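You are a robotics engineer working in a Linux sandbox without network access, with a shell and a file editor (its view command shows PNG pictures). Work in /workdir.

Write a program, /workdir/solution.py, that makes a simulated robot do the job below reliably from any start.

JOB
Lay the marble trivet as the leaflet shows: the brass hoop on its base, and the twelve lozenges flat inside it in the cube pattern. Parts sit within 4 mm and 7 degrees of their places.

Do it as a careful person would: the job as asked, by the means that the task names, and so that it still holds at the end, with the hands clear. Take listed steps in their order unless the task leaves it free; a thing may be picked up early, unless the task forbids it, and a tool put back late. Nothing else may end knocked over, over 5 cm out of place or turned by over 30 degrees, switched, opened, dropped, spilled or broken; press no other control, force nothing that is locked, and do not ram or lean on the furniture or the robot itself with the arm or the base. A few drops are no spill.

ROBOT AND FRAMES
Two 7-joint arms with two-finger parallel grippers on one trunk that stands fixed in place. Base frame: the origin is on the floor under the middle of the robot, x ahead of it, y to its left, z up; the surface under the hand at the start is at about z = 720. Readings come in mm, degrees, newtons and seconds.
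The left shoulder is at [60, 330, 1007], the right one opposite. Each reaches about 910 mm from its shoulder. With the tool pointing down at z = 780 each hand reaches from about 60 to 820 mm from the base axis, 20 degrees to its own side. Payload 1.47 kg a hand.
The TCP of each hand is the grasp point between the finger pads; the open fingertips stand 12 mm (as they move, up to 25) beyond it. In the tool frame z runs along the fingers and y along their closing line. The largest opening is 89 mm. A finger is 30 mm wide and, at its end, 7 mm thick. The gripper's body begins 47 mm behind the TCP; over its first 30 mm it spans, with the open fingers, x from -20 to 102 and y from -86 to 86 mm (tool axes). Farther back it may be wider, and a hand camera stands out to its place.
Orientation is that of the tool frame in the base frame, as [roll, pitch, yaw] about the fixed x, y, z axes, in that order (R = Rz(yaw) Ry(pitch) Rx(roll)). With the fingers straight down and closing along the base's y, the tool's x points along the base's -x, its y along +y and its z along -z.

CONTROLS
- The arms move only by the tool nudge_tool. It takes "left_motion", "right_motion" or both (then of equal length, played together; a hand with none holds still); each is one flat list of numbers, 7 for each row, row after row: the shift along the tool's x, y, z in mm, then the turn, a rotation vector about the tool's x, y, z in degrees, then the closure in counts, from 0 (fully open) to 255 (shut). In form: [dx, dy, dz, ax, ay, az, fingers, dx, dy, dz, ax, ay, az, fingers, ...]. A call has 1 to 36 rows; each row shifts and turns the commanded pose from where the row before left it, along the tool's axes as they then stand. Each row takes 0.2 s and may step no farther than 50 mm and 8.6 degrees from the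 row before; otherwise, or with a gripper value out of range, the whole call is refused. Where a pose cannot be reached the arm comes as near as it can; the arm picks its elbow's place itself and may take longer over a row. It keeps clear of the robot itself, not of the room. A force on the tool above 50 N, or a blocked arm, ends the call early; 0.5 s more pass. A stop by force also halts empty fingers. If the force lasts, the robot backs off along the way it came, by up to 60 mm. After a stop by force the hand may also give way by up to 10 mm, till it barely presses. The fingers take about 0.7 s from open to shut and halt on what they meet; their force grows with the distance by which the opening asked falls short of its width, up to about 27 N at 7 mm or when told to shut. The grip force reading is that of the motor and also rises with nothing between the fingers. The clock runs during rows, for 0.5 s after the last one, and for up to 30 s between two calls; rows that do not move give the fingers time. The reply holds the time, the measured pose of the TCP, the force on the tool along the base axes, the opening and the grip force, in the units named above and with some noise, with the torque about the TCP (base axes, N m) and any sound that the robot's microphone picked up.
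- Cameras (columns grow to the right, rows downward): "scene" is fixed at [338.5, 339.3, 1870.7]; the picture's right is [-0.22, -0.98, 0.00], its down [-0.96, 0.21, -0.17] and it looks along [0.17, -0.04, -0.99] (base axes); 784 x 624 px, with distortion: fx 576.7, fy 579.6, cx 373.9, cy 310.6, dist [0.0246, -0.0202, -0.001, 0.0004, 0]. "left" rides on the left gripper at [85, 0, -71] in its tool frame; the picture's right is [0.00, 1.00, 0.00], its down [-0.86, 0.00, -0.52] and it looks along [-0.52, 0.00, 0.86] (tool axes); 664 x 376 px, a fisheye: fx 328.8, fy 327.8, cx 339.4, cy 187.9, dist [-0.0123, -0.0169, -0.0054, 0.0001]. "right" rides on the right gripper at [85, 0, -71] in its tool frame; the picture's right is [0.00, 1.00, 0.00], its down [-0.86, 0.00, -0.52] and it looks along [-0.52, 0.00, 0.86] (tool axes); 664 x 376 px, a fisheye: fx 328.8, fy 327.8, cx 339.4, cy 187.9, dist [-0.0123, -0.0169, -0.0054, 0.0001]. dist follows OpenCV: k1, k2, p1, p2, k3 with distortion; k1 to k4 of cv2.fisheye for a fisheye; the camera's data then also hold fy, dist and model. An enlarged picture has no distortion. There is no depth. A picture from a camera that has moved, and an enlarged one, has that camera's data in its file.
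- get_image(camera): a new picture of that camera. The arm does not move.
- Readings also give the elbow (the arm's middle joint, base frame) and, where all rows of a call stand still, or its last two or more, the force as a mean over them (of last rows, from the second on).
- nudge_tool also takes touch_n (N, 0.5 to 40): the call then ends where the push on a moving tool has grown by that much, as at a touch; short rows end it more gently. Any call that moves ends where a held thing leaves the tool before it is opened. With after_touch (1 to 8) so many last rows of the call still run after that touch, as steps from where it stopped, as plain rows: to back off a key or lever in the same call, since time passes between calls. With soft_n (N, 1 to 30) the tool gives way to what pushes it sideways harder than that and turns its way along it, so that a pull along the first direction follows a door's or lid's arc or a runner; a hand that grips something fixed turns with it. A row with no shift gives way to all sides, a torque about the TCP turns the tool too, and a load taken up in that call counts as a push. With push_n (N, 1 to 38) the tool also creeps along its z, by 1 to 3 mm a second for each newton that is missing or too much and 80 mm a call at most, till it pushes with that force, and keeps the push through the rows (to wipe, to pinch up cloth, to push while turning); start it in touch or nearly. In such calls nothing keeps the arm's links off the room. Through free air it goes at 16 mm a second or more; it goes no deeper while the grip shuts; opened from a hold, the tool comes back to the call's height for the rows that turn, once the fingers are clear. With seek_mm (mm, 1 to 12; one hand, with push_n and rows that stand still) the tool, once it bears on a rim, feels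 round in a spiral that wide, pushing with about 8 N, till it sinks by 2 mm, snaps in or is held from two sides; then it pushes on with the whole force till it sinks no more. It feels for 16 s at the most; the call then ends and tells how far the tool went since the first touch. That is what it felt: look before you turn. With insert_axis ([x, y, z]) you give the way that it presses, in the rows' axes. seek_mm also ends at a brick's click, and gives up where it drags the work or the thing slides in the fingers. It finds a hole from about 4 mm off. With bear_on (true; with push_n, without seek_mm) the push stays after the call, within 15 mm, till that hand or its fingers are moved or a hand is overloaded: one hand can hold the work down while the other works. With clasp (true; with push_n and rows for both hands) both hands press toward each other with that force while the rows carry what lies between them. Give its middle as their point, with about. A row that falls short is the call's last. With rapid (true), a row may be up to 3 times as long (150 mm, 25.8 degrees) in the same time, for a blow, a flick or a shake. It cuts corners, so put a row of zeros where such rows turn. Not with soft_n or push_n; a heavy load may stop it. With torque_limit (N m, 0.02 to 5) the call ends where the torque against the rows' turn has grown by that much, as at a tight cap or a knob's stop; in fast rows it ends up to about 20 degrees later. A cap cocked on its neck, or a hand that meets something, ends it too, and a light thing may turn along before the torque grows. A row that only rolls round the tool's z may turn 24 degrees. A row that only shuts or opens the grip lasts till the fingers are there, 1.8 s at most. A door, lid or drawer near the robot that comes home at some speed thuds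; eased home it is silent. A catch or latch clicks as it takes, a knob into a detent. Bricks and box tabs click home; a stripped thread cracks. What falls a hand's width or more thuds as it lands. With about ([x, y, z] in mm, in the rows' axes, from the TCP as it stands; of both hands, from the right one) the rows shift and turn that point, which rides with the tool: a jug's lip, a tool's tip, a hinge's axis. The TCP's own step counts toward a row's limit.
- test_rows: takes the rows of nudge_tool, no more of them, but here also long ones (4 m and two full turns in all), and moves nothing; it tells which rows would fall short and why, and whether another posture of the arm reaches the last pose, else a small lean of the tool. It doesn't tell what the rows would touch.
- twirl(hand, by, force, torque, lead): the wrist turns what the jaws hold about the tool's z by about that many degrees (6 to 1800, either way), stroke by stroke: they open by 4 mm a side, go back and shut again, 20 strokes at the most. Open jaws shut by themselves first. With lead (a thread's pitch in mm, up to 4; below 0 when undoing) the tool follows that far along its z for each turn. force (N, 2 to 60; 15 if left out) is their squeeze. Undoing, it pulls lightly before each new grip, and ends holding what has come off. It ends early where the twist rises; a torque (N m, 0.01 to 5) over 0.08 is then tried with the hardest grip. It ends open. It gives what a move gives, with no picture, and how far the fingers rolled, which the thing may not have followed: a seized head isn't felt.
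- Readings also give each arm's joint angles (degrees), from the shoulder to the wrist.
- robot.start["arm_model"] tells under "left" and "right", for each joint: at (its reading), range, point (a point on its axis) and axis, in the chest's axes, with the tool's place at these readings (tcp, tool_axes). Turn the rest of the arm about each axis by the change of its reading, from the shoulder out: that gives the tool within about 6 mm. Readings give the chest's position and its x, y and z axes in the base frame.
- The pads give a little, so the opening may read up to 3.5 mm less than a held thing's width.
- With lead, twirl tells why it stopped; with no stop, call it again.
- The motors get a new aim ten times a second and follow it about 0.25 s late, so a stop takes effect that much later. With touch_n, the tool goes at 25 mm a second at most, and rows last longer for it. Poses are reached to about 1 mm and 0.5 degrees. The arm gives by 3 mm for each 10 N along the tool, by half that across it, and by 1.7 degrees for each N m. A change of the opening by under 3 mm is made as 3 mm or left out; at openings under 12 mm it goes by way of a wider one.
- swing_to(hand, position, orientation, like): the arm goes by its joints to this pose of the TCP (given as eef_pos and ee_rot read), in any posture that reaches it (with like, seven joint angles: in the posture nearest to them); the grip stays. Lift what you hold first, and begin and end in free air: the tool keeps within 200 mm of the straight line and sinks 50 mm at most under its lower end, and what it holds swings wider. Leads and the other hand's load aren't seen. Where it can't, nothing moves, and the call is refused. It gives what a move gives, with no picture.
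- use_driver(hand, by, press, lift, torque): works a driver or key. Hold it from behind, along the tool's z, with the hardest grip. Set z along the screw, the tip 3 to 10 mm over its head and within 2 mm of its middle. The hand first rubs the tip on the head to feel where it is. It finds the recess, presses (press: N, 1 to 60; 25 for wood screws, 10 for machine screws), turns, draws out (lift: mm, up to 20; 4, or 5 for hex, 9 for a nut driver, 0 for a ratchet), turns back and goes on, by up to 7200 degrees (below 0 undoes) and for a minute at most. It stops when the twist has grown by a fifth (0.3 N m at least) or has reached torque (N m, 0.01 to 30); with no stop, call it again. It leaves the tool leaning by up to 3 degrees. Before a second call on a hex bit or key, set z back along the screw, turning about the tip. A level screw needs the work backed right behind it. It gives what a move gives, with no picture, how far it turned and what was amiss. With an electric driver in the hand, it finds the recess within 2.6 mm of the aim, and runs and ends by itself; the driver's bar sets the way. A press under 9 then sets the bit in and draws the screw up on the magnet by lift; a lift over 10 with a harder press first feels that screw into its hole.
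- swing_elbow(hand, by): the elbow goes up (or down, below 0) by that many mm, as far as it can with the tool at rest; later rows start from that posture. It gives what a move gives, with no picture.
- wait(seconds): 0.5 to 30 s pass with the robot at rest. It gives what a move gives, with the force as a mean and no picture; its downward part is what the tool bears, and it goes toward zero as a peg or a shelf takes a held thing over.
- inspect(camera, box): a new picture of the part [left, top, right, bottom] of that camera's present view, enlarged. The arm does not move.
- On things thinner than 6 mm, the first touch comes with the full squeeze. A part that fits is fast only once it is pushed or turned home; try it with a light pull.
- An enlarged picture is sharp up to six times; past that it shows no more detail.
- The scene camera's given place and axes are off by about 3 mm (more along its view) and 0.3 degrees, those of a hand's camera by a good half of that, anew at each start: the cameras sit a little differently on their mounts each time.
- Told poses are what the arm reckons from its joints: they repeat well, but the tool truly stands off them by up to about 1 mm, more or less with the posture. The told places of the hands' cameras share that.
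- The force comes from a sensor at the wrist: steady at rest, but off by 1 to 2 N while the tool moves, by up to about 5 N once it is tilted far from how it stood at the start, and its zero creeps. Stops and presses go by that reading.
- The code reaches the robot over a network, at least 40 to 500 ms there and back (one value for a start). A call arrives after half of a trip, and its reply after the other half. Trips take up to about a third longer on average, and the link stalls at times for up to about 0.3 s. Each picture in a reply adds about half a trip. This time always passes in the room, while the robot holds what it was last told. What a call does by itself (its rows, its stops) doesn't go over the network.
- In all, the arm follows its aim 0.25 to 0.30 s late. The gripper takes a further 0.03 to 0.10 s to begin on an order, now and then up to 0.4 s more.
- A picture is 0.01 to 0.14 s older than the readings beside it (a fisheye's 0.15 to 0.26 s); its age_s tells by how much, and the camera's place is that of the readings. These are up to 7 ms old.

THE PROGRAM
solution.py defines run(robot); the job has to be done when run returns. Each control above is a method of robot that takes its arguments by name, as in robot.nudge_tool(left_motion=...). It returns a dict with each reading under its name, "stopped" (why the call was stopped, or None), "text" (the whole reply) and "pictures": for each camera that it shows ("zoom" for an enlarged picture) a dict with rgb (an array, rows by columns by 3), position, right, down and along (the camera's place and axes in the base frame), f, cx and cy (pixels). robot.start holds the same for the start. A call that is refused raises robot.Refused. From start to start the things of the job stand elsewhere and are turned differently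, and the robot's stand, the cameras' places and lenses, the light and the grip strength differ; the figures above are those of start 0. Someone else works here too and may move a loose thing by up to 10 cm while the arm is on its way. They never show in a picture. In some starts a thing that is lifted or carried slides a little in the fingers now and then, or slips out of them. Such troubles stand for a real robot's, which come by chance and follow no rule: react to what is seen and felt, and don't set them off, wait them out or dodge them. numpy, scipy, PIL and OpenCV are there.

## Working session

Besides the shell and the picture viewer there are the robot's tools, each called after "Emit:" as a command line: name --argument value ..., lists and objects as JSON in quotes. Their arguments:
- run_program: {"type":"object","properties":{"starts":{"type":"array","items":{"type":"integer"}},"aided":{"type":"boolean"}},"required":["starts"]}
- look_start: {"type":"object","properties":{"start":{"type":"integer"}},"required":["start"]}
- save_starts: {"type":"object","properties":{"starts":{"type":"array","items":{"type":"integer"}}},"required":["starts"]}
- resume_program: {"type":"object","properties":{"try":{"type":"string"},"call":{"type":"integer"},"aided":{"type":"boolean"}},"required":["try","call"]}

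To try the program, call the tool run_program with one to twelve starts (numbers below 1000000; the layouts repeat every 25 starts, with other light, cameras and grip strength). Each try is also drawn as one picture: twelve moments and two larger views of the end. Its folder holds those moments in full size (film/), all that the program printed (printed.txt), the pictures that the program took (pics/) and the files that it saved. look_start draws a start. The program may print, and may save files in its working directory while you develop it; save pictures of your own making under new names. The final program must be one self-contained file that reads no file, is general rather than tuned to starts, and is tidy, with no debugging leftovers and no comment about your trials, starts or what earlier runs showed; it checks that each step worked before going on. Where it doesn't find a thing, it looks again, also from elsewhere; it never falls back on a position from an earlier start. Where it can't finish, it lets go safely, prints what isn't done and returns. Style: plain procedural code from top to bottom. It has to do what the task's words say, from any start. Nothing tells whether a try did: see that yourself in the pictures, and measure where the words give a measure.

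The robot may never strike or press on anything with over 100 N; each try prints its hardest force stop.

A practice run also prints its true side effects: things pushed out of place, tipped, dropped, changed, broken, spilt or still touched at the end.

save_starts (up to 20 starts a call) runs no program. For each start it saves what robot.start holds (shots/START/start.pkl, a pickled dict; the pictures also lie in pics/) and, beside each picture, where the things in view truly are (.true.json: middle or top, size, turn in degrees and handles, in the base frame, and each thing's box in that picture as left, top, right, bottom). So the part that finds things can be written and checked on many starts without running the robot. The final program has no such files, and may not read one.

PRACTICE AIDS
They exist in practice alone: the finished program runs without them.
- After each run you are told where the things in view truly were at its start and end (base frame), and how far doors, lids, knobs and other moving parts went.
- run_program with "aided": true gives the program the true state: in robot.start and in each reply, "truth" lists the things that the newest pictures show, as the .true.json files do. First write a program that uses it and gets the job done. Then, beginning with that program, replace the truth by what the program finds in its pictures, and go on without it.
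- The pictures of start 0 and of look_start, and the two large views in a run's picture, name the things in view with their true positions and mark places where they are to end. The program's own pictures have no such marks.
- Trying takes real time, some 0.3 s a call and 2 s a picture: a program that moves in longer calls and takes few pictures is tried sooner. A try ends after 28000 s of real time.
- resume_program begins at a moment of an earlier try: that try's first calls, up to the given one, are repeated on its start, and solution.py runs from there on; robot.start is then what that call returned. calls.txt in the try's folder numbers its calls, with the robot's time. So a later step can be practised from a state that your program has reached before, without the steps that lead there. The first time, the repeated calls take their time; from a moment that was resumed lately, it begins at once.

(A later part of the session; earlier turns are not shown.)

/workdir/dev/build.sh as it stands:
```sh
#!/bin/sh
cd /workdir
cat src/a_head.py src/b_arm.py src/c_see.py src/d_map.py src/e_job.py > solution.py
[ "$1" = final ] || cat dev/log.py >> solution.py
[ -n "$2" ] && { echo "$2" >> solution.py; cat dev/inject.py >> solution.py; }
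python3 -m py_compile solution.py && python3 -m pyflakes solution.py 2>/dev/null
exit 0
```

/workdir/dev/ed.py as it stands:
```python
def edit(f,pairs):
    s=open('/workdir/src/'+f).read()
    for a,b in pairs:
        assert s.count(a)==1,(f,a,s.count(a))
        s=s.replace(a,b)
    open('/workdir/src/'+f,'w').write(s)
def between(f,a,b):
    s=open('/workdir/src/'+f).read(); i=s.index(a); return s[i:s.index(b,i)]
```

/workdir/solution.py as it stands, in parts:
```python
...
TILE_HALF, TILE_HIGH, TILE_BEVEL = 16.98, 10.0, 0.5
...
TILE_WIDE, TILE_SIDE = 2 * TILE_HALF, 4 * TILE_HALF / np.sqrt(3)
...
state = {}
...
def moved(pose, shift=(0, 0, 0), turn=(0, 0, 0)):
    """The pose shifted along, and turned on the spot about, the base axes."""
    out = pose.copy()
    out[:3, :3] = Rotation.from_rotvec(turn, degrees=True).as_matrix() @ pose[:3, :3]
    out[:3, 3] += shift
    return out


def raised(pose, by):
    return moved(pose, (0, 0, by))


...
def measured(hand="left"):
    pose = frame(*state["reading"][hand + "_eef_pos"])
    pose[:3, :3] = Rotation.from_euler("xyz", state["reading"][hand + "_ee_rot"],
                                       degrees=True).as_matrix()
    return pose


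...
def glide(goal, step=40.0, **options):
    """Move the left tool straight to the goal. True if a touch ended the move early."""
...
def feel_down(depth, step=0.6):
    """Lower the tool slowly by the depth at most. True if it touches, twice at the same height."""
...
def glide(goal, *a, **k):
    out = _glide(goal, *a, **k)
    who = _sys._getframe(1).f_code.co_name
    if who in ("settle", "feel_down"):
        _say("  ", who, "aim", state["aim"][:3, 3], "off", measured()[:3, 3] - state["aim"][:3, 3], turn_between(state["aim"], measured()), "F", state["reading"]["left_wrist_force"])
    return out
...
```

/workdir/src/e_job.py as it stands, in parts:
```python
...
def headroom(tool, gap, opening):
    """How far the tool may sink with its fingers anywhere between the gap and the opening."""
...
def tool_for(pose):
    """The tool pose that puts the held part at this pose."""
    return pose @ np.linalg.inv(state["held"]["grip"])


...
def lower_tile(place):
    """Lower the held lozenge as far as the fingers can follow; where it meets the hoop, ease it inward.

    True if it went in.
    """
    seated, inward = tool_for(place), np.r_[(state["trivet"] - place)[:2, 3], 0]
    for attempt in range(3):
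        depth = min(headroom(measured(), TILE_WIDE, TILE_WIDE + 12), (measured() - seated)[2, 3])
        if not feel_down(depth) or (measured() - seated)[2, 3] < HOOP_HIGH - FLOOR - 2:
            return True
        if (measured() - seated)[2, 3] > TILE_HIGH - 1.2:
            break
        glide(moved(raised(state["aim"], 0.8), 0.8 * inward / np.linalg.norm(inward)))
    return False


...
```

Emit:
run_program --starts '[301,302,304,307,308,309,312,319]' --aided false

```text
start 301: the program ran to its end; ended at 761 s after 622 calls; force stops 0; side effects: none; picture: runs/034_start301/film.png
truly, at the start (base frame, mm): brass hoop middle [577.0, 591.0, 726.0], turned -71.0 degrees; marble lozenge middle [696.0, -68.0, 725.0], turned 159.0 degrees; marble lozenge middle [441.0, 276.0, 725.0], turned -66.0 degrees; marble lozenge middle [469.0, -10.0, 725.0], turned 26.0 degrees; marble lozenge middle [381.0, 154.0, 725.0], turned -24.0 degrees; marble lozenge middle [719.0, 155.0, 725.0], turned 167.0 degrees; marble lozenge middle [810.0, 680.0, 725.0], turned 10.0 degrees; marble lozenge middle [521.0, 158.0, 725.0], turned 110.0 degrees; marble lozenge middle [731.0, 322.0, 725.0], turned -108.0 degrees; marble lozenge middle [582.0, 31.0, 725.0], turned 99.0 degrees; marble lozenge middle [722.0, 534.0, 725.0], turned -90.0 degrees; marble lozenge middle [678.0, 43.0, 725.0], turned 34.0 degrees; marble lozenge middle [581.0, -80.0, 725.0], turned -162.0 degrees; trivet base middle [605.0, 330.0, 726.0], turned -90.0 degrees
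truly, at the end (base frame, mm): brass hoop middle [606.0, 330.0, 733.0], turned -90.0 degrees; marble lozenge middle [624.0, 300.0, 737.0], turned 119.0 degrees; marble lozenge middle [606.0, 391.0, 737.0], turned 180.0 degrees; marble lozenge middle [658.0, 301.0, 737.0], turned 60.0 degrees; marble lozenge middle [658.0, 360.0, 737.0], turned -60.0 degrees; marble lozenge middle [641.0, 330.0, 737.0], turned 0.0 degrees; marble lozenge middle [554.0, 361.0, 737.0], turned 59.0 degrees; marble lozenge middle [607.0, 270.0, 737.0], turned 180.0 degrees; marble lozenge middle [622.0, 361.0, 737.0], turned -121.0 degrees; marble lozenge middle [554.0, 301.0, 737.0], turned 120.0 degrees; marble lozenge middle [571.0, 330.0, 737.0], turned 180.0 degrees; marble lozenge middle [589.0, 301.0, 737.0], turned 60.0 degrees; marble lozenge middle [588.0, 361.0, 737.0], turned -61.0 degrees; trivet base middle [605.0, 330.0, 726.0], turned -90.0 degrees; leaflet middle [888.0, 285.0, 853.0], turned -91.0 degrees
The trivet is laid.

start 302: the program ran to its end; ended at 1031 s after 719 calls; force stops 0; side effects: none; picture: runs/034_start302/film.png
truly, at the start (base frame, mm): brass hoop middle [570.0, 532.0, 726.0], turned -105.0 degrees; marble lozenge middle [424.0, -40.0, 725.0], turned 84.0 degrees; marble lozenge middle [522.0, 63.0, 725.0], turned 87.0 degrees; marble lozenge middle [752.0, -23.0, 725.0], turned -16.0 degrees; marble lozenge middle [462.0, 155.0, 725.0], turned -7.0 degrees; marble lozenge middle [703.0, 66.0, 725.0], turned -87.0 degrees; marble lozenge middle [730.0, 474.0, 725.0], turned -138.0 degrees; marble lozenge middle [634.0, -43.0, 725.0], turned 84.0 degrees; marble lozenge middle [732.0, 372.0, 725.0], turned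 108.0 degrees; marble lozenge middle [627.0, 181.0, 725.0], turned -88.0 degrees; marble lozenge middle [745.0, 639.0, 725.0], turned -57.0 degrees; marble lozenge middle [726.0, 168.0, 725.0], turned -131.0 degrees; marble lozenge middle [447.0, 304.0, 725.0], turned 88.0 degrees; trivet base middle [605.0, 330.0, 726.0], turned -90.0 degrees
truly, at the end (base frame, mm): brass hoop middle [606.0, 330.0, 733.0], turned -150.0 degrees; marble lozenge middle [589.0, 360.0, 737.0], turned 120.0 degrees; marble lozenge middle [606.0, 270.0, 737.0], turned 180.0 degrees; marble lozenge middle [555.0, 361.0, 737.0], turned 59.0 degrees; marble lozenge middle [623.0, 301.0, 737.0], turned -60.0 degrees; marble lozenge middle [606.0, 390.0, 737.0], turned -180.0 degrees; marble lozenge middle [589.0, 301.0, 737.0], turned -120.0 degrees; marble lozenge middle [571.0, 330.0, 737.0], turned 0.0 degrees; marble lozenge middle [624.0, 360.0, 737.0], turned 60.0 degrees; marble lozenge middle [658.0, 360.0, 737.0], turned -60.0 degrees; marble lozenge middle [640.0, 330.0, 737.0], turned 0.0 degrees; marble lozenge middle [658.0, 301.0, 737.0], turned -119.0 degrees; marble lozenge middle [554.0, 300.0, 737.0], turned 120.0 degrees; trivet base middle [605.0, 330.0, 726.0], turned -90.0 degrees; leaflet middle [893.0, 329.0, 853.0], turned -89.0 degrees
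Setback: the hoop is not where it was seen
Setback: a lozenge does not lie flat in its cell
The trivet is laid.

start 304: the program ran to its end; ended at 1010 s after 637 calls; force stops 0; side effects: none; picture: runs/034_start304/film.png
truly, at the start (base frame, mm): brass hoop middle [548.0, 639.0, 726.0], turned 161.0 degrees; marble lozenge middle [640.0, -106.0, 725.0], turned -169.0 degrees; marble lozenge middle [340.0, 317.0, 725.0], turned 111.0 degrees; marble lozenge middle [787.0, -25.0, 725.0], turned 167.0 degrees; marble lozenge middle [387.0, 85.0, 725.0], turned -52.0 degrees; marble lozenge middle [445.0, 335.0, 725.0], turned 99.0 degrees; marble lozenge middle [608.0, 490.0, 725.0], turned 80.0 degrees; marble lozenge middle [509.0, -38.0, 725.0], turned -77.0 degrees; marble lozenge middle [733.0, 330.0, 725.0], turned -21.0 degrees; marble lozenge middle [715.0, 56.0, 725.0], turned -105.0 degrees; marble lozenge middle [819.0, 670.0, 725.0], turned -170.0 degrees; marble lozenge middle [586.0, 184.0, 725.0], turned -34.0 degrees; marble lozenge middle [692.0, 163.0, 725.0], turned -63.0 degrees; trivet base middle [605.0, 330.0, 726.0], turned -90.0 degrees
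truly, at the end (base frame, mm): brass hoop middle [605.0, 330.0, 733.0], turned 150.0 degrees; marble lozenge middle [588.0, 360.0, 737.0], turned 120.0 degrees; marble lozenge middle [606.0, 270.0, 737.0], turned 0.0 degrees; marble lozenge middle [554.0, 360.0, 737.0], turned -120.0 degrees; marble lozenge middle [623.0, 300.0, 737.0], turned -60.0 degrees; marble lozenge middle [606.0, 390.0, 737.0], turned 1.0 degrees; marble lozenge middle [658.0, 302.0, 737.0], turned 60.0 degrees; marble lozenge middle [640.0, 331.0, 737.0], turned 1.0 degrees; marble lozenge middle [623.0, 361.0, 737.0], turned -119.0 degrees; marble lozenge middle [554.0, 300.0, 737.0], turned 120.0 degrees; marble lozenge middle [571.0, 331.0, 737.0], turned -180.0 degrees; marble lozenge middle [589.0, 302.0, 737.0], turned 60.0 degrees; marble lozenge middle [658.0, 361.0, 737.0], turned -60.0 degrees; trivet base middle [605.0, 330.0, 726.0], turned -90.0 degrees; leaflet middle [891.0, 298.0, 853.0], turned -92.0 degrees
The trivet is laid.

start 307: the program ran to its end; ended at 924 s after 719 calls; force stops 0; side effects: none; picture: runs/034_start307/film.png
truly, at the start (base frame, mm): brass hoop middle [432.0, 609.0, 726.0], turned 78.0 degrees; marble lozenge middle [727.0, 68.0, 725.0], turned 168.0 degrees; marble lozenge middle [513.0, 170.0, 725.0], turned 175.0 degrees; marble lozenge middle [622.0, -92.0, 725.0], turned 104.0 degrees; marble lozenge middle [465.0, 306.0, 725.0], turned 21.0 degrees; marble lozenge middle [520.0, 75.0, 725.0], turned -85.0 degrees; marble lozenge middle [670.0, 570.0, 725.0], turned 5.0 degrees; marble lozenge middle [533.0, -82.0, 725.0], turned 96.0 degrees; marble lozenge middle [660.0, 152.0, 725.0], turned -86.0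 degrees; marble lozenge middle [591.0, 6.0, 725.0], turned 91.0 degrees; marble lozenge middle [778.0, 594.0, 725.0], turned -103.0 degrees; marble lozenge middle [727.0, 467.0, 725.0], turned 169.0 degrees; marble lozenge middle [733.0, 168.0, 725.0], turned 117.0 degrees; trivet base middle [605.0, 330.0, 726.0], turned -90.0 degrees
truly, at the end (base frame, mm): brass hoop middle [605.0, 330.0, 733.0], turned 30.0 degrees; marble lozenge middle [623.0, 302.0, 737.0], turned -60.0 degrees; marble lozenge middle [605.0, 391.0, 737.0], turned 180.0 degrees; marble lozenge middle [553.0, 361.0, 737.0], turned -120.0 degrees; marble lozenge middle [658.0, 360.0, 737.0], turned -61.0 degrees; marble lozenge middle [606.0, 271.0, 737.0], turned 0.0 degrees; marble lozenge middle [657.0, 301.0, 737.0], turned 61.0 degrees; marble lozenge middle [571.0, 331.0, 737.0], turned -180.0 degrees; marble lozenge middle [589.0, 302.0, 737.0], turned -120.0 degrees; marble lozenge middle [588.0, 360.0, 737.0], turned 120.0 degrees; marble lozenge middle [640.0, 331.0, 737.0], turned 180.0 degrees; marble lozenge middle [623.0, 361.0, 737.0], turned 60.0 degrees; marble lozenge middle [553.0, 302.0, 737.0], turned 120.0 degrees; trivet base middle [605.0, 330.0, 726.0], turned -90.0 degrees; leaflet middle [889.0, 310.0, 853.0], turned -90.0 degrees
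Setback: stopped (left hand): the held thing left the tool; the commanded pose is now the measured one
Setback: stopped (left hand): the held thing left the tool; the commanded pose is now the measured one
The trivet is laid.

start 308: the program ran to its end; ended at 918 s after 689 calls; force stops 0; side effects: none; picture: runs/034_start308/film.png
truly, at the start (base frame, mm): brass hoop middle [594.0, 604.0, 726.0], turned -9.0 degrees; marble lozenge middle [626.0, -61.0, 725.0], turned -15.0 degrees; marble lozenge middle [586.0, 178.0, 725.0], turned 91.0 degrees; marble lozenge middle [420.0, 86.0, 725.0], turned 52.0 degrees; marble lozenge middle [691.0, 54.0, 725.0], turned -90.0 degrees; marble lozenge middle [499.0, 250.0, 725.0], turned -4.0 degrees; marble lozenge middle [762.0, 484.0, 725.0], turned 139.0 degrees; marble lozenge middle [526.0, -100.0, 725.0], turned 11.0 degrees; marble lozenge middle [793.0, 347.0, 725.0], turned -117.0 degrees; marble lozenge middle [511.0, 87.0, 725.0], turned -4.0 degrees; marble lozenge middle [757.0, 614.0, 725.0], turned 178.0 degrees; marble lozenge middle [530.0, 377.0, 725.0], turned 86.0 degrees; marble lozenge middle [772.0, -4.0, 725.0], turned 42.0 degrees; trivet base middle [655.0, 330.0, 726.0], turned -90.0 degrees
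truly, at the end (base frame, mm): brass hoop middle [655.0, 330.0, 733.0], turned -30.0 degrees; marble lozenge middle [639.0, 359.0, 737.0], turned -60.0 degrees; marble lozenge middle [655.0, 390.0, 737.0], turned 1.0 degrees; marble lozenge middle [605.0, 360.0, 737.0], turned 60.0 degrees; marble lozenge middle [707.0, 360.0, 737.0], turned -59.0 degrees; marble lozenge middle [656.0, 270.0, 737.0], turned 0.0 degrees; marble lozenge middle [708.0, 301.0, 737.0], turned -119.0 degrees; marble lozenge middle [621.0, 329.0, 737.0], turned 0.0 degrees; marble lozenge middle [639.0, 300.0, 737.0], turned -121.0 degrees; marble lozenge middle [604.0, 300.0, 737.0], turned -60.0 degrees; marble lozenge middle [691.0, 330.0, 737.0], turned -179.0 degrees; marble lozenge middle [674.0, 359.0, 737.0], turned 61.0 degrees; marble lozenge middle [673.0, 300.0, 737.0], turned -60.0 degrees; trivet base middle [655.0, 330.0, 726.0], turned -90.0 degrees; leaflet middle [939.0, 310.0, 853.0], turned -90.0 degrees
The trivet is laid.

start 309: the program ran to its end; ended at 1103 s after 841 calls; force stops 0; side effects: none; picture: runs/034_start309/film.png
truly, at the start (base frame, mm): brass hoop middle [526.0, 635.0, 726.0], turned -41.0 degrees; marble lozenge middle [592.0, -68.0, 725.0], turned 37.0 degrees; marble lozenge middle [702.0, -90.0, 725.0], turned -32.0 degrees; marble lozenge middle [422.0, -61.0, 725.0], turned -101.0 degrees; marble lozenge middle [420.0, 208.0, 725.0], turned -138.0 degrees; marble lozenge middle [422.0, 452.0, 725.0], turned 166.0 degrees; marble lozenge middle [804.0, 590.0, 725.0], turned -174.0 degrees; marble lozenge middle [542.0, 55.0, 725.0], turned -5.0 degrees; marble lozenge middle [737.0, 325.0, 725.0], turned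 168.0 degrees; marble lozenge middle [709.0, 67.0, 725.0], turned -158.0 degrees; marble lozenge middle [719.0, 737.0, 725.0], turned -114.0 degrees; marble lozenge middle [662.0, 191.0, 725.0], turned -101.0 degrees; marble lozenge middle [580.0, 182.0, 725.0], turned -172.0 degrees; trivet base middle [605.0, 330.0, 726.0], turned -90.0 degrees
truly, at the end (base frame, mm): brass hoop middle [605.0, 330.0, 733.0], turned -90.0 degrees; marble lozenge middle [588.0, 361.0, 737.0], turned 120.0 degrees; marble lozenge middle [572.0, 331.0, 737.0], turned 0.0 degrees; marble lozenge middle [554.0, 361.0, 737.0], turned 60.0 degrees; marble lozenge middle [553.0, 301.0, 737.0], turned -61.0 degrees; marble lozenge middle [605.0, 391.0, 737.0], turned 179.0 degrees; marble lozenge middle [657.0, 301.0, 737.0], turned -120.0 degrees; marble lozenge middle [606.0, 270.0, 737.0], turned 0.0 degrees; marble lozenge middle [624.0, 361.0, 737.0], turned 61.0 degrees; marble lozenge middle [623.0, 300.0, 737.0], turned 120.0 degrees; marble lozenge middle [641.0, 331.0, 737.0], turned -179.0 degrees; marble lozenge middle [588.0, 301.0, 737.0], turned -120.0 degrees; marble lozenge middle [658.0, 361.0, 737.0], turned 121.0 degrees; trivet base middle [605.0, 330.0, 726.0], turned -90.0 degrees; leaflet middle [892.0, 288.0, 853.0], turned -92.0 degrees
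Setback: stopped (left hand): the held thing left the tool; the commanded pose is now the measured one
Setback: stopped (left hand): the held thing left the tool; the commanded pose is now the measured one
Setback: stopped in row 1 (left hand): the held thing left the tool; the commanded pose is now the measured one
Setback: stopped (left hand): the held thing left the tool; the commanded pose is now the measured one
The trivet is laid.

start 312: the program ran to its end; ended at 758 s after 602 calls; force stops 0; side effects: none; picture: runs/034_start312/film.png
truly, at the start (base frame, mm): brass hoop middle [495.0, 556.0, 726.0], turned 50.0 degrees; marble lozenge middle [709.0, 180.0, 725.0], turned 28.0 degrees; marble lozenge middle [795.0, 19.0, 725.0], turned -36.0 degrees; marble lozenge middle [549.0, -44.0, 725.0], turned 150.0 degrees; marble lozenge middle [484.0, 165.0, 725.0], turned -16.0 degrees; marble lozenge middle [466.0, 350.0, 725.0], turned 171.0 degrees; marble lozenge middle [860.0, 618.0, 725.0], turned 96.0 degrees; marble lozenge middle [476.0, 35.0, 725.0], turned -13.0 degrees; marble lozenge middle [729.0, 340.0, 725.0], turned -100.0 degrees; marble lozenge middle [316.0, 224.0, 725.0], turned 74.0 degrees; marble lozenge middle [669.0, 611.0, 725.0], turned -165.0 degrees; marble lozenge middle [727.0, 96.0, 725.0], turned 1.0 degrees; marble lozenge middle [598.0, 66.0, 725.0], turned -20.0 degrees; trivet base middle [605.0, 330.0, 726.0], turned -90.0 degrees
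truly, at the end (base frame, mm): brass hoop middle [606.0, 330.0, 733.0], turned 30.0 degrees; marble lozenge middle [658.0, 360.0, 737.0], turned -60.0 degrees; marble lozenge middle [571.0, 331.0, 737.0], turned 0.0 degrees; marble lozenge middle [658.0, 302.0, 737.0], turned -119.0 degrees; marble lozenge middle [554.0, 299.0, 737.0], turned -60.0 degrees; marble lozenge middle [607.0, 390.0, 737.0], turned 180.0 degrees; marble lozenge middle [555.0, 361.0, 737.0], turned 59.0 degrees; marble lozenge middle [640.0, 331.0, 737.0], turned 1.0 degrees; marble lozenge middle [623.0, 360.0, 737.0], turned -120.0 degrees; marble lozenge middle [589.0, 361.0, 737.0], turned 120.0 degrees; marble lozenge middle [606.0, 270.0, 737.0], turned -179.0 degrees; marble lozenge middle [588.0, 301.0, 737.0], turned 60.0 degrees; marble lozenge middle [624.0, 300.0, 737.0], turned -59.0 degrees; trivet base middle [605.0, 330.0, 726.0], turned -90.0 degrees; leaflet middle [883.0, 309.0, 853.0], turned -91.0 degrees
The trivet is laid.

start 319: the program ran to its end; ended at 1020 s after 731 calls; force stops 0; side effects: none; picture: runs/034_start319/film.png
truly, at the start (base frame, mm): brass hoop middle [509.0, 583.0, 726.0], turned -108.0 degrees; marble lozenge middle [771.0, -72.0, 725.0], turned 99.0 degrees; marble lozenge middle [420.0, 426.0, 725.0], turned 124.0 degrees; marble lozenge middle [555.0, 169.0, 725.0], turned -4.0 degrees; marble lozenge middle [457.0, 315.0, 725.0], turned 153.0 degrees; marble lozenge middle [632.0, 121.0, 725.0], turned 103.0 degrees; marble lozenge middle [734.0, 375.0, 725.0], turned -58.0 degrees; marble lozenge middle [617.0, -30.0, 725.0], turned -31.0 degrees; marble lozenge middle [728.0, 267.0, 725.0], turned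 -73.0 degrees; marble lozenge middle [521.0, -26.0, 725.0], turned -123.0 degrees; marble lozenge middle [748.0, 614.0, 725.0], turned -118.0 degrees; marble lozenge middle [723.0, 184.0, 725.0], turned -16.0 degrees; marble lozenge middle [469.0, 120.0, 725.0], turned 63.0 degrees; trivet base middle [605.0, 330.0, 726.0], turned -90.0 degrees
truly, at the end (base frame, mm): brass hoop middle [606.0, 330.0, 733.0], turned -150.0 degrees; marble lozenge middle [589.0, 360.0, 737.0], turned 120.0 degrees; marble lozenge middle [605.0, 390.0, 737.0], turned 0.0 degrees; marble lozenge middle [658.0, 301.0, 737.0], turned 61.0 degrees; marble lozenge middle [658.0, 360.0, 737.0], turned 120.0 degrees; marble lozenge middle [607.0, 270.0, 737.0], turned 1.0 degrees; marble lozenge middle [590.0, 300.0, 737.0], turned -120.0 degrees; marble lozenge middle [572.0, 330.0, 737.0], turned 0.0 degrees; marble lozenge middle [624.0, 360.0, 737.0], turned -120.0 degrees; marble lozenge middle [624.0, 301.0, 737.0], turned -60.0 degrees; marble lozenge middle [641.0, 331.0, 737.0], turned -179.0 degrees; marble lozenge middle [553.0, 360.0, 737.0], turned 59.0 degrees; marble lozenge middle [554.0, 300.0, 737.0], turned 120.0 degrees; trivet base middle [605.0, 330.0, 726.0], turned -90.0 degrees; leaflet middle [899.0, 321.0, 853.0], turned -90.0 degrees
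Setback: stopped (left hand): the held thing left the tool; the commanded pose is now the measured one
Setback: stopped (left hand): the held thing left the tool; the commanded pose is now the measured one
Setback: stopped (left hand): the held thing left the tool; the commanded pose is now the measured one
The trivet is laid.
```

```bash
cd /workdir && for r in 034_start302 034_start307 034_start309 034_start319; do echo "== $r"; dev/story.sh $r | sed -E 's/shift_laid([0-9]+) slide/sl\1/g; s/ p[0-9]+\?/ ?/g' | cut -c1-420; done; grep -B14 -m1 "does not lie flat" runs/034_start302/log.txt | head -0; awk '/lowered/{l=$0} /<< touch_top/{t=$0} /does not lie flat/{print l; print t; exit}' runs/034_start302/log.txt | cut -c1-160
```

```text
== 034_start302
S12 
p8 SETBACK the hoop is not where it was seen S12 I0 I1 set_down I2 I3 I4 I5 sl5 I6 I7 I8 LT7 I9 I10 sl6 set_down I11 h=5.9 h=5.8 
p70 SETBACK a lozenge does not lie flat in its cell S0 ?0.14 ?0.16 fetch (553 359 732 59) h=-0.4 sort_in True S0
== 034_start307
S12 I0 I1 set_down I2 I3 I4 I5 set_down I6 I7 
p44 SETBACK  : SLIP; the comm S5 I7 
p50 SETBACK  : SLIP; the comm S4 ?0.25 ?0.24 fetch (594 279 748 128) h=9.5 lift_off set_down S5 I7 I8 LT8 I9 I10 set_down I11
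== 034_start309
S12 I0 LT4 I1 set_down I2 
p23 SETBACK  : SLIP; the comm S10 I2 set_down I3 
p34 SETBACK  : SLIP; the comm S8 ?0.61 ?0.28 fetch (573 329 748 0) h=-0.4 sort_in True sl3 S8 I4 LT4 I5 set_down I6 I7 I8 I9 
p71 SETBACK  in row 1 : SLIP; S2 ?0.21 ?0.16 fetch (547 365 748 60) h=-2.4 sort_in True h=-inf fetch (587 299 732 60) h=-0.4 sort_in True sl6 S2 set_down I10 
p87 SETBACK  : SLIP; the comm S2 I10 I11
== 034_start319
S12 I0 I1 
p18 SETBACK  : SLIP; the comm S11 I1 set_down I2 I3 I4 I5 I6 
p45 SETBACK  : SLIP; the comm S6 I6 set_down I7 I8 I9 I10 I11 
p72 SETBACK  : SLIP; the comm S0 ?0.33 ?0.37 fetch (619 273 748 20) h=9.4 lift_off set_down S1 I11
[627 p70 893s] lowered True calls 2 foot [-0.29  0.05  6.  ]
[640 p70 912s] << touch_top 5.79
```

```bash
cd /workdir && python3 - <<'P'
exec(open('dev/ed.py').read())
edit('e_job.py',[
(between('e_job.py','    seated, inward = tool_for(place)','        glide(moved(raised(state["aim"], 0.8)'),
'''    seated, inward = tool_for(place)[2, 3], np.r_[(state["trivet"] - place)[:2, 3], 0]
    lowest = max(measured()[2, 3] - headroom(measured(), TILE_WIDE, TILE_WIDE + 12), seated)
    for attempt in range(3):
        if not feel_down(measured()[2, 3] - lowest) or measured()[2, 3] < max(lowest + 1.5, seated + 3):
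            return True
        if measured()[2, 3] > seated + TILE_HIGH - 1.2:
            break
'''),
])
P
dev/build.sh final; wc -l solution.py; awk 'length>106' solution.py | wc -l; sed -n '/^def lower_tile/,/^def press_home/p' solution.py; cp solution.py dev/final_v4.py; md5sum solution.py
```

```text
1440 solution.py
0
def lower_tile(place):
    """Lower the held lozenge as far as the fingers can follow; where it meets the hoop, ease it inward.

    True if it went in.
    """
    seated, inward = tool_for(place)[2, 3], np.r_[(state["trivet"] - place)[:2, 3], 0]
    lowest = max(measured()[2, 3] - headroom(measured(), TILE_WIDE, TILE_WIDE + 12), seated)
    for attempt in range(3):
        if not feel_down(measured()[2, 3] - lowest) or measured()[2, 3] < max(lowest + 1.5, seated + 3):
            return True
        if measured()[2, 3] > seated + TILE_HIGH - 1.2:
            break
        glide(moved(raised(state["aim"], 0.8), 0.8 * inward / np.linalg.norm(inward)))
    return False


def insert_tile(k):
    """Carry the held lozenge over its cell, line it up and lower it in."""
    target = best_place(k)
    over = easiest([at_height(tool_for(state["trivet"] @ target @ frame(0, 0, 0, turn)),
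                              state["table"] + CRUISE) for turn in (0, 180)], TILE_WIDE)
    if over is None:
        raise Setback("a cell can't be reached")
    travel(over)
    for x, y in ((0, 0), (0.6, 0), (-0.6, 0), (0, 0.6), (0, -0.6)):
        for radius, doubt, height in ((85, 1.5, 4), (55 if laid_neighbours(k) else 72, 0.5, 1.5)):
            picture = look_at(state["trivet"] @ target, radius)
            tile = measure_held_tile(picture)
            measure_trivet(picture, doubt, placed(TILE, tile)["solids"])
            place = nearest_yaw(state["trivet"] @ target, yaw_of(tile), 180)
            settle(tool_for(raised(place, TILE_HIGH + height)) @ frame(x, y, 0), 0.3 * height)
        if lower_tile(place):
            return
        glide(raised(state["aim"], 10))
    state["crowded"] = k
    raise Setback("a lozenge does not go into its cell")


def press_home(tile):
7c46c0f5edd661aa5013fcbb6980489d  solution.py
```

Emit:
run_program --starts '[400,403,406,421,422,423]' --aided false

```text
start 400: the program ran to its end; ended at 779 s after 620 calls; force stops 0; side effects: none; picture: runs/035_start400/film.png
truly, at the start (base frame, mm): brass hoop middle [416.0, 569.0, 726.0], turned 109.0 degrees; marble lozenge middle [654.0, -98.0, 725.0], turned -159.0 degrees; marble lozenge middle [500.0, 91.0, 725.0], turned 40.0 degrees; marble lozenge middle [825.0, -52.0, 725.0], turned 25.0 degrees; marble lozenge middle [484.0, 198.0, 725.0], turned 87.0 degrees; marble lozenge middle [599.0, 179.0, 725.0], turned 11.0 degrees; marble lozenge middle [747.0, 502.0, 725.0], turned -76.0 degrees; marble lozenge middle [608.0, -7.0, 725.0], turned -14.0 degrees; marble lozenge middle [735.0, 240.0, 725.0], turned -38.0 degrees; marble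 lozenge middle [715.0, 120.0, 725.0], turned -71.0 degrees; marble lozenge middle [598.0, 664.0, 725.0], turned -65.0 degrees; marble lozenge middle [595.0, 98.0, 725.0], turned -89.0 degrees; marble lozenge middle [723.0, 13.0, 725.0], turned -172.0 degrees; trivet base middle [605.0, 330.0, 726.0], turned -90.0 degrees; leaflet middle [895.0, 310.0, 853.0], turned -90.0 degrees
truly, at the end (base frame, mm): brass hoop middle [606.0, 330.0, 733.0], turned 90.0 degrees; marble lozenge middle [590.0, 360.0, 737.0], turned 120.0 degrees; marble lozenge middle [606.0, 270.0, 737.0], turned 1.0 degrees; marble lozenge middle [556.0, 361.0, 737.0], turned 60.0 degrees; marble lozenge middle [658.0, 361.0, 737.0], turned 120.0 degrees; marble lozenge middle [606.0, 390.0, 737.0], turned -1.0 degrees; marble lozenge middle [589.0, 300.0, 737.0], turned 60.0 degrees; marble lozenge middle [641.0, 330.0, 737.0], turned 0.0 degrees; marble lozenge middle [624.0, 360.0, 737.0], turned -120.0 degrees; marble lozenge middle [555.0, 299.0, 737.0], turned -59.0 degrees; marble lozenge middle [571.0, 330.0, 737.0], turned -179.0 degrees; marble lozenge middle [658.0, 301.0, 737.0], turned -120.0 degrees; marble lozenge middle [623.0, 301.0, 737.0], turned -60.0 degrees; trivet base middle [605.0, 330.0, 726.0], turned -90.0 degrees; leaflet middle [895.0, 310.0, 853.0], turned -90.0 degrees
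The trivet is laid.

start 403: the program ran to its end; ended at 1080 s after 665 calls; force stops 0; side effects: none; picture: runs/035_start403/film.png
truly, at the start (base frame, mm): brass hoop middle [454.0, 556.0, 726.0], turned 141.0 degrees; marble lozenge middle [654.0, -105.0, 725.0], turned 178.0 degrees; marble lozenge middle [469.0, 279.0, 725.0], turned 152.0 degrees; marble lozenge middle [780.0, 30.0, 725.0], turned 97.0 degrees; marble lozenge middle [580.0, 136.0, 725.0], turned -121.0 degrees; marble lozenge middle [349.0, 265.0, 725.0], turned 3.0 degrees; marble lozenge middle [849.0, 656.0, 725.0], turned -110.0 degrees; marble lozenge middle [516.0, -32.0, 725.0], turned -76.0 degrees; marble lozenge middle [621.0, 505.0, 725.0], turned 168.0 degrees; marble lozenge middle [656.0, 145.0, 725.0], turned -83.0 degrees; marble lozenge middle [690.0, 618.0, 725.0], turned 56.0 degrees; marble lozenge middle [751.0, 337.0, 725.0], turned 80.0 degrees; marble lozenge middle [306.0, 86.0, 725.0], turned 130.0 degrees; trivet base middle [605.0, 330.0, 726.0], turned -90.0 degrees
truly, at the end (base frame, mm): brass hoop middle [606.0, 330.0, 733.0], turned 90.0 degrees; marble lozenge middle [589.0, 360.0, 737.0], turned 120.0 degrees; marble lozenge middle [606.0, 390.0, 737.0], turned -179.0 degrees; marble lozenge middle [658.0, 301.0, 737.0], turned -119.0 degrees; marble lozenge middle [554.0, 301.0, 737.0], turned -61.0 degrees; marble lozenge middle [606.0, 271.0, 737.0], turned -1.0 degrees; marble lozenge middle [555.0, 361.0, 737.0], turned -119.0 degrees; marble lozenge middle [572.0, 331.0, 737.0], turned 0.0 degrees; marble lozenge middle [589.0, 301.0, 737.0], turned -120.0 degrees; marble lozenge middle [658.0, 361.0, 737.0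], turned -59.0 degrees; marble lozenge middle [640.0, 332.0, 737.0], turned 1.0 degrees; marble lozenge middle [623.0, 361.0, 737.0], turned 61.0 degrees; marble lozenge middle [623.0, 300.0, 737.0], turned 119.0 degrees; trivet base middle [605.0, 330.0, 726.0], turned -90.0 degrees; leaflet middle [889.0, 310.0, 853.0], turned -90.0 degrees
The trivet is laid.

start 406: the program ran to its end; ended at 856 s after 612 calls; force stops 0; side effects: none; picture: runs/035_start406/film.png
truly, at the start (base frame, mm): brass hoop middle [593.0, 676.0, 726.0], turned -132.0 degrees; marble lozenge middle [605.0, 83.0, 725.0], turned -88.0 degrees; marble lozenge middle [610.0, -32.0, 725.0], turned -159.0 degrees; marble lozenge middle [754.0, 129.0, 725.0], turned 87.0 degrees; marble lozenge middle [491.0, 181.0, 725.0], turned -72.0 degrees; marble lozenge middle [428.0, 291.0, 725.0], turned -48.0 degrees; marble lozenge middle [411.0, 380.0, 725.0], turned 174.0 degrees; marble lozenge middle [724.0, -114.0, 725.0], turned 154.0 degrees; marble lozenge middle [523.0, 479.0, 725.0], turned 33.0 degrees; marble lozenge middle [680.0, 95.0, 725.0], turned -25.0 degrees; marble lozenge middle [860.0, 584.0, 725.0], turned 108.0 degrees; marble lozenge middle [735.0, 271.0, 725.0], turned 122.0 degrees; marble lozenge middle [377.0, 55.0, 725.0], turned 86.0 degrees; trivet base middle [605.0, 330.0, 726.0], turned -90.0 degrees
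truly, at the end (base frame, mm): brass hoop middle [605.0, 330.0, 733.0], turned -150.0 degrees; marble lozenge middle [623.0, 300.0, 737.0], turned -61.0 degrees; marble lozenge middle [641.0, 330.0, 737.0], turned -180.0 degrees; marble lozenge middle [555.0, 361.0, 737.0], turned -122.0 degrees; marble lozenge middle [658.0, 359.0, 737.0], turned -60.0 degrees; marble lozenge middle [606.0, 390.0, 737.0], turned 0.0 degrees; marble lozenge middle [658.0, 300.0, 737.0], turned -120.0 degrees; marble lozenge middle [571.0, 331.0, 737.0], turned 180.0 degrees; marble lozenge middle [589.0, 301.0, 737.0], turned 59.0 degrees; marble lozenge middle [555.0, 300.0, 737.0], turned -60.0 degrees; marble lozenge middle [606.0, 270.0, 737.0], turned 179.0 degrees; marble lozenge middle [624.0, 360.0, 737.0], turned 60.0 degrees; marble lozenge middle [589.0, 360.0, 737.0], turned 119.0 degrees; trivet base middle [605.0, 330.0, 726.0], turned -90.0 degrees; leaflet middle [893.0, 288.0, 853.0], turned -90.0 degrees
The trivet is laid.

start 421: the program ran to its end; ended at 806 s after 653 calls; force stops 0; side effects: none; picture: runs/035_start421/film.png
truly, at the start (base frame, mm): brass hoop middle [518.0, 636.0, 726.0], turned -107.0 degrees; marble lozenge middle [663.0, -39.0, 725.0], turned 162.0 degrees; marble lozenge middle [455.0, 153.0, 725.0], turned -24.0 degrees; marble lozenge middle [800.0, 12.0, 725.0], turned 129.0 degrees; marble lozenge middle [370.0, 265.0, 725.0], turned 102.0 degrees; marble lozenge middle [469.0, 240.0, 725.0], turned -22.0 degrees; marble lozenge middle [685.0, 484.0, 725.0], turned -96.0 degrees; marble lozenge middle [451.0, -20.0, 725.0], turned 48.0 degrees; marble lozenge middle [439.0, 415.0, 725.0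], turned -107.0 degrees; marble lozenge middle [719.0, 156.0, 725.0], turned 112.0 degrees; marble lozenge middle [685.0, 640.0, 725.0], turned -12.0 degrees; marble lozenge middle [736.0, 331.0, 725.0], turned 43.0 degrees; marble lozenge middle [615.0, 69.0, 725.0], turned -47.0 degrees; trivet base middle [605.0, 330.0, 726.0], turned -90.0 degrees
truly, at the end (base frame, mm): brass hoop middle [606.0, 330.0, 733.0], turned -150.0 degrees; marble lozenge middle [588.0, 360.0, 737.0], turned 120.0 degrees; marble lozenge middle [606.0, 270.0, 737.0], turned 0.0 degrees; marble lozenge middle [553.0, 361.0, 737.0], turned -120.0 degrees; marble lozenge middle [554.0, 300.0, 737.0], turned 120.0 degrees; marble lozenge middle [605.0, 391.0, 737.0], turned 0.0 degrees; marble lozenge middle [589.0, 301.0, 737.0], turned -120.0 degrees; marble lozenge middle [571.0, 330.0, 737.0], turned 0.0 degrees; marble lozenge middle [658.0, 301.0, 737.0], turned -119.0 degrees; marble lozenge middle [657.0, 361.0, 737.0], turned 120.0 degrees; marble lozenge middle [640.0, 331.0, 737.0], turned 1.0 degrees; marble lozenge middle [623.0, 361.0, 737.0], turned 60.0 degrees; marble lozenge middle [624.0, 301.0, 737.0], turned -60.0 degrees; trivet base middle [605.0, 330.0, 726.0], turned -90.0 degrees; leaflet middle [895.0, 382.0, 853.0], turned -89.0 degrees
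The trivet is laid.

start 422: the program ran to its end; ended at 917 s after 686 calls; force stops 0; side effects: none; picture: runs/035_start422/film.png
truly, at the start (base frame, mm): brass hoop middle [560.0, 572.0, 726.0], turned -34.0 degrees; marble lozenge middle [400.0, 176.0, 725.0], turned -125.0 degrees; marble lozenge middle [633.0, 47.0, 725.0], turned -17.0 degrees; marble lozenge middle [800.0, -42.0, 725.0], turned 72.0 degrees; marble lozenge middle [488.0, 124.0, 725.0], turned 1.0 degrees; marble lozenge middle [651.0, -104.0, 725.0], turned -82.0 degrees; marble lozenge middle [730.0, 308.0, 725.0], turned 179.0 degrees; marble lozenge middle [382.0, 28.0, 725.0], turned -141.0 degrees; marble lozenge middle [730.0, 237.0, 725.0], turned -86.0 degrees; marble lozenge middle [397.0, 316.0, 725.0], turned 10.0 degrees; marble lozenge middle [746.0, 662.0, 725.0], turned -76.0 degrees; marble lozenge middle [730.0, 68.0, 725.0], turned 56.0 degrees; marble lozenge middle [557.0, -81.0, 725.0], turned -74.0 degrees; trivet base middle [605.0, 330.0, 726.0], turned -90.0 degrees
truly, at the end (base frame, mm): brass hoop middle [605.0, 330.0, 733.0], turned -30.0 degrees; marble lozenge middle [623.0, 300.0, 737.0], turned -60.0 degrees; marble lozenge middle [606.0, 390.0, 737.0], turned 0.0 degrees; marble lozenge middle [553.0, 361.0, 737.0], turned -120.0 degrees; marble lozenge middle [554.0, 300.0, 737.0], turned -60.0 degrees; marble lozenge middle [571.0, 330.0, 737.0], turned 0.0 degrees; marble lozenge middle [589.0, 301.0, 737.0], turned -118.0 degrees; marble lozenge middle [641.0, 330.0, 737.0], turned -179.0 degrees; marble lozenge middle [623.0, 360.0, 737.0], turned -119.0 degrees; marble lozenge middle [658.0, 360.0, 737.0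], turned -60.0 degrees; marble lozenge middle [607.0, 270.0, 737.0], turned 180.0 degrees; marble lozenge middle [658.0, 301.0, 737.0], turned 61.0 degrees; marble lozenge middle [589.0, 360.0, 737.0], turned -60.0 degrees; trivet base middle [605.0, 330.0, 726.0], turned -90.0 degrees; leaflet middle [885.0, 304.0, 853.0], turned -89.0 degrees
The trivet is laid.

start 423: the program ran to its end; ended at 751 s after 623 calls; force stops 0; side effects: none; picture: runs/035_start423/film.png
truly, at the start (base frame, mm): brass hoop middle [528.0, 601.0, 726.0], turned 161.0 degrees; marble lozenge middle [460.0, 280.0, 725.0], turned -102.0 degrees; marble lozenge middle [419.0, 176.0, 725.0], turned 176.0 degrees; marble lozenge middle [692.0, -30.0, 725.0], turned -39.0 degrees; marble lozenge middle [511.0, 61.0, 725.0], turned 124.0 degrees; marble lozenge middle [424.0, 451.0, 725.0], turned 99.0 degrees; marble lozenge middle [673.0, 492.0, 725.0], turned -79.0 degrees; marble lozenge middle [381.0, 29.0, 725.0], turned -89.0 degrees; marble lozenge middle [747.0, 321.0, 725.0], turned -66.0 degrees; marble lozenge middle [521.0, 161.0, 725.0], turned -74.0 degrees; marble lozenge middle [785.0, 642.0, 725.0], turned -143.0 degrees; marble lozenge middle [604.0, 165.0, 725.0], turned -1.0 degrees; marble lozenge middle [564.0, -69.0, 725.0], turned 92.0 degrees; trivet base middle [605.0, 330.0, 726.0], turned -90.0 degrees
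truly, at the end (base frame, mm): brass hoop middle [605.0, 330.0, 733.0], turned 150.0 degrees; marble lozenge middle [658.0, 360.0, 737.0], turned -60.0 degrees; marble lozenge middle [606.0, 270.0, 737.0], turned 180.0 degrees; marble lozenge middle [555.0, 361.0, 737.0], turned 59.0 degrees; marble lozenge middle [624.0, 300.0, 737.0], turned 120.0 degrees; marble lozenge middle [605.0, 391.0, 737.0], turned 0.0 degrees; marble lozenge middle [658.0, 301.0, 737.0], turned -119.0 degrees; marble lozenge middle [572.0, 330.0, 737.0], turned 0.0 degrees; marble lozenge middle [623.0, 361.0, 737.0], turned -120.0 degrees; marble lozenge middle [555.0, 300.0, 737.0], turned -61.0 degrees; marble lozenge middle [641.0, 331.0, 737.0], turned -180.0 degrees; marble lozenge middle [589.0, 301.0, 737.0], turned 60.0 degrees; marble lozenge middle [589.0, 360.0, 737.0], turned 119.0 degrees; trivet base middle [605.0, 330.0, 726.0], turned -90.0 degrees; leaflet middle [891.0, 264.0, 853.0], turned -90.0 degrees
The trivet is laid.
```

```bash
cd /workdir; md5sum solution.py dev/final_v4.py; wc -l solution.py
```

```text
7c46c0f5edd661aa5013fcbb6980489d  solution.py
7c46c0f5edd661aa5013fcbb6980489d  dev/final_v4.py
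1440 solution.py
```

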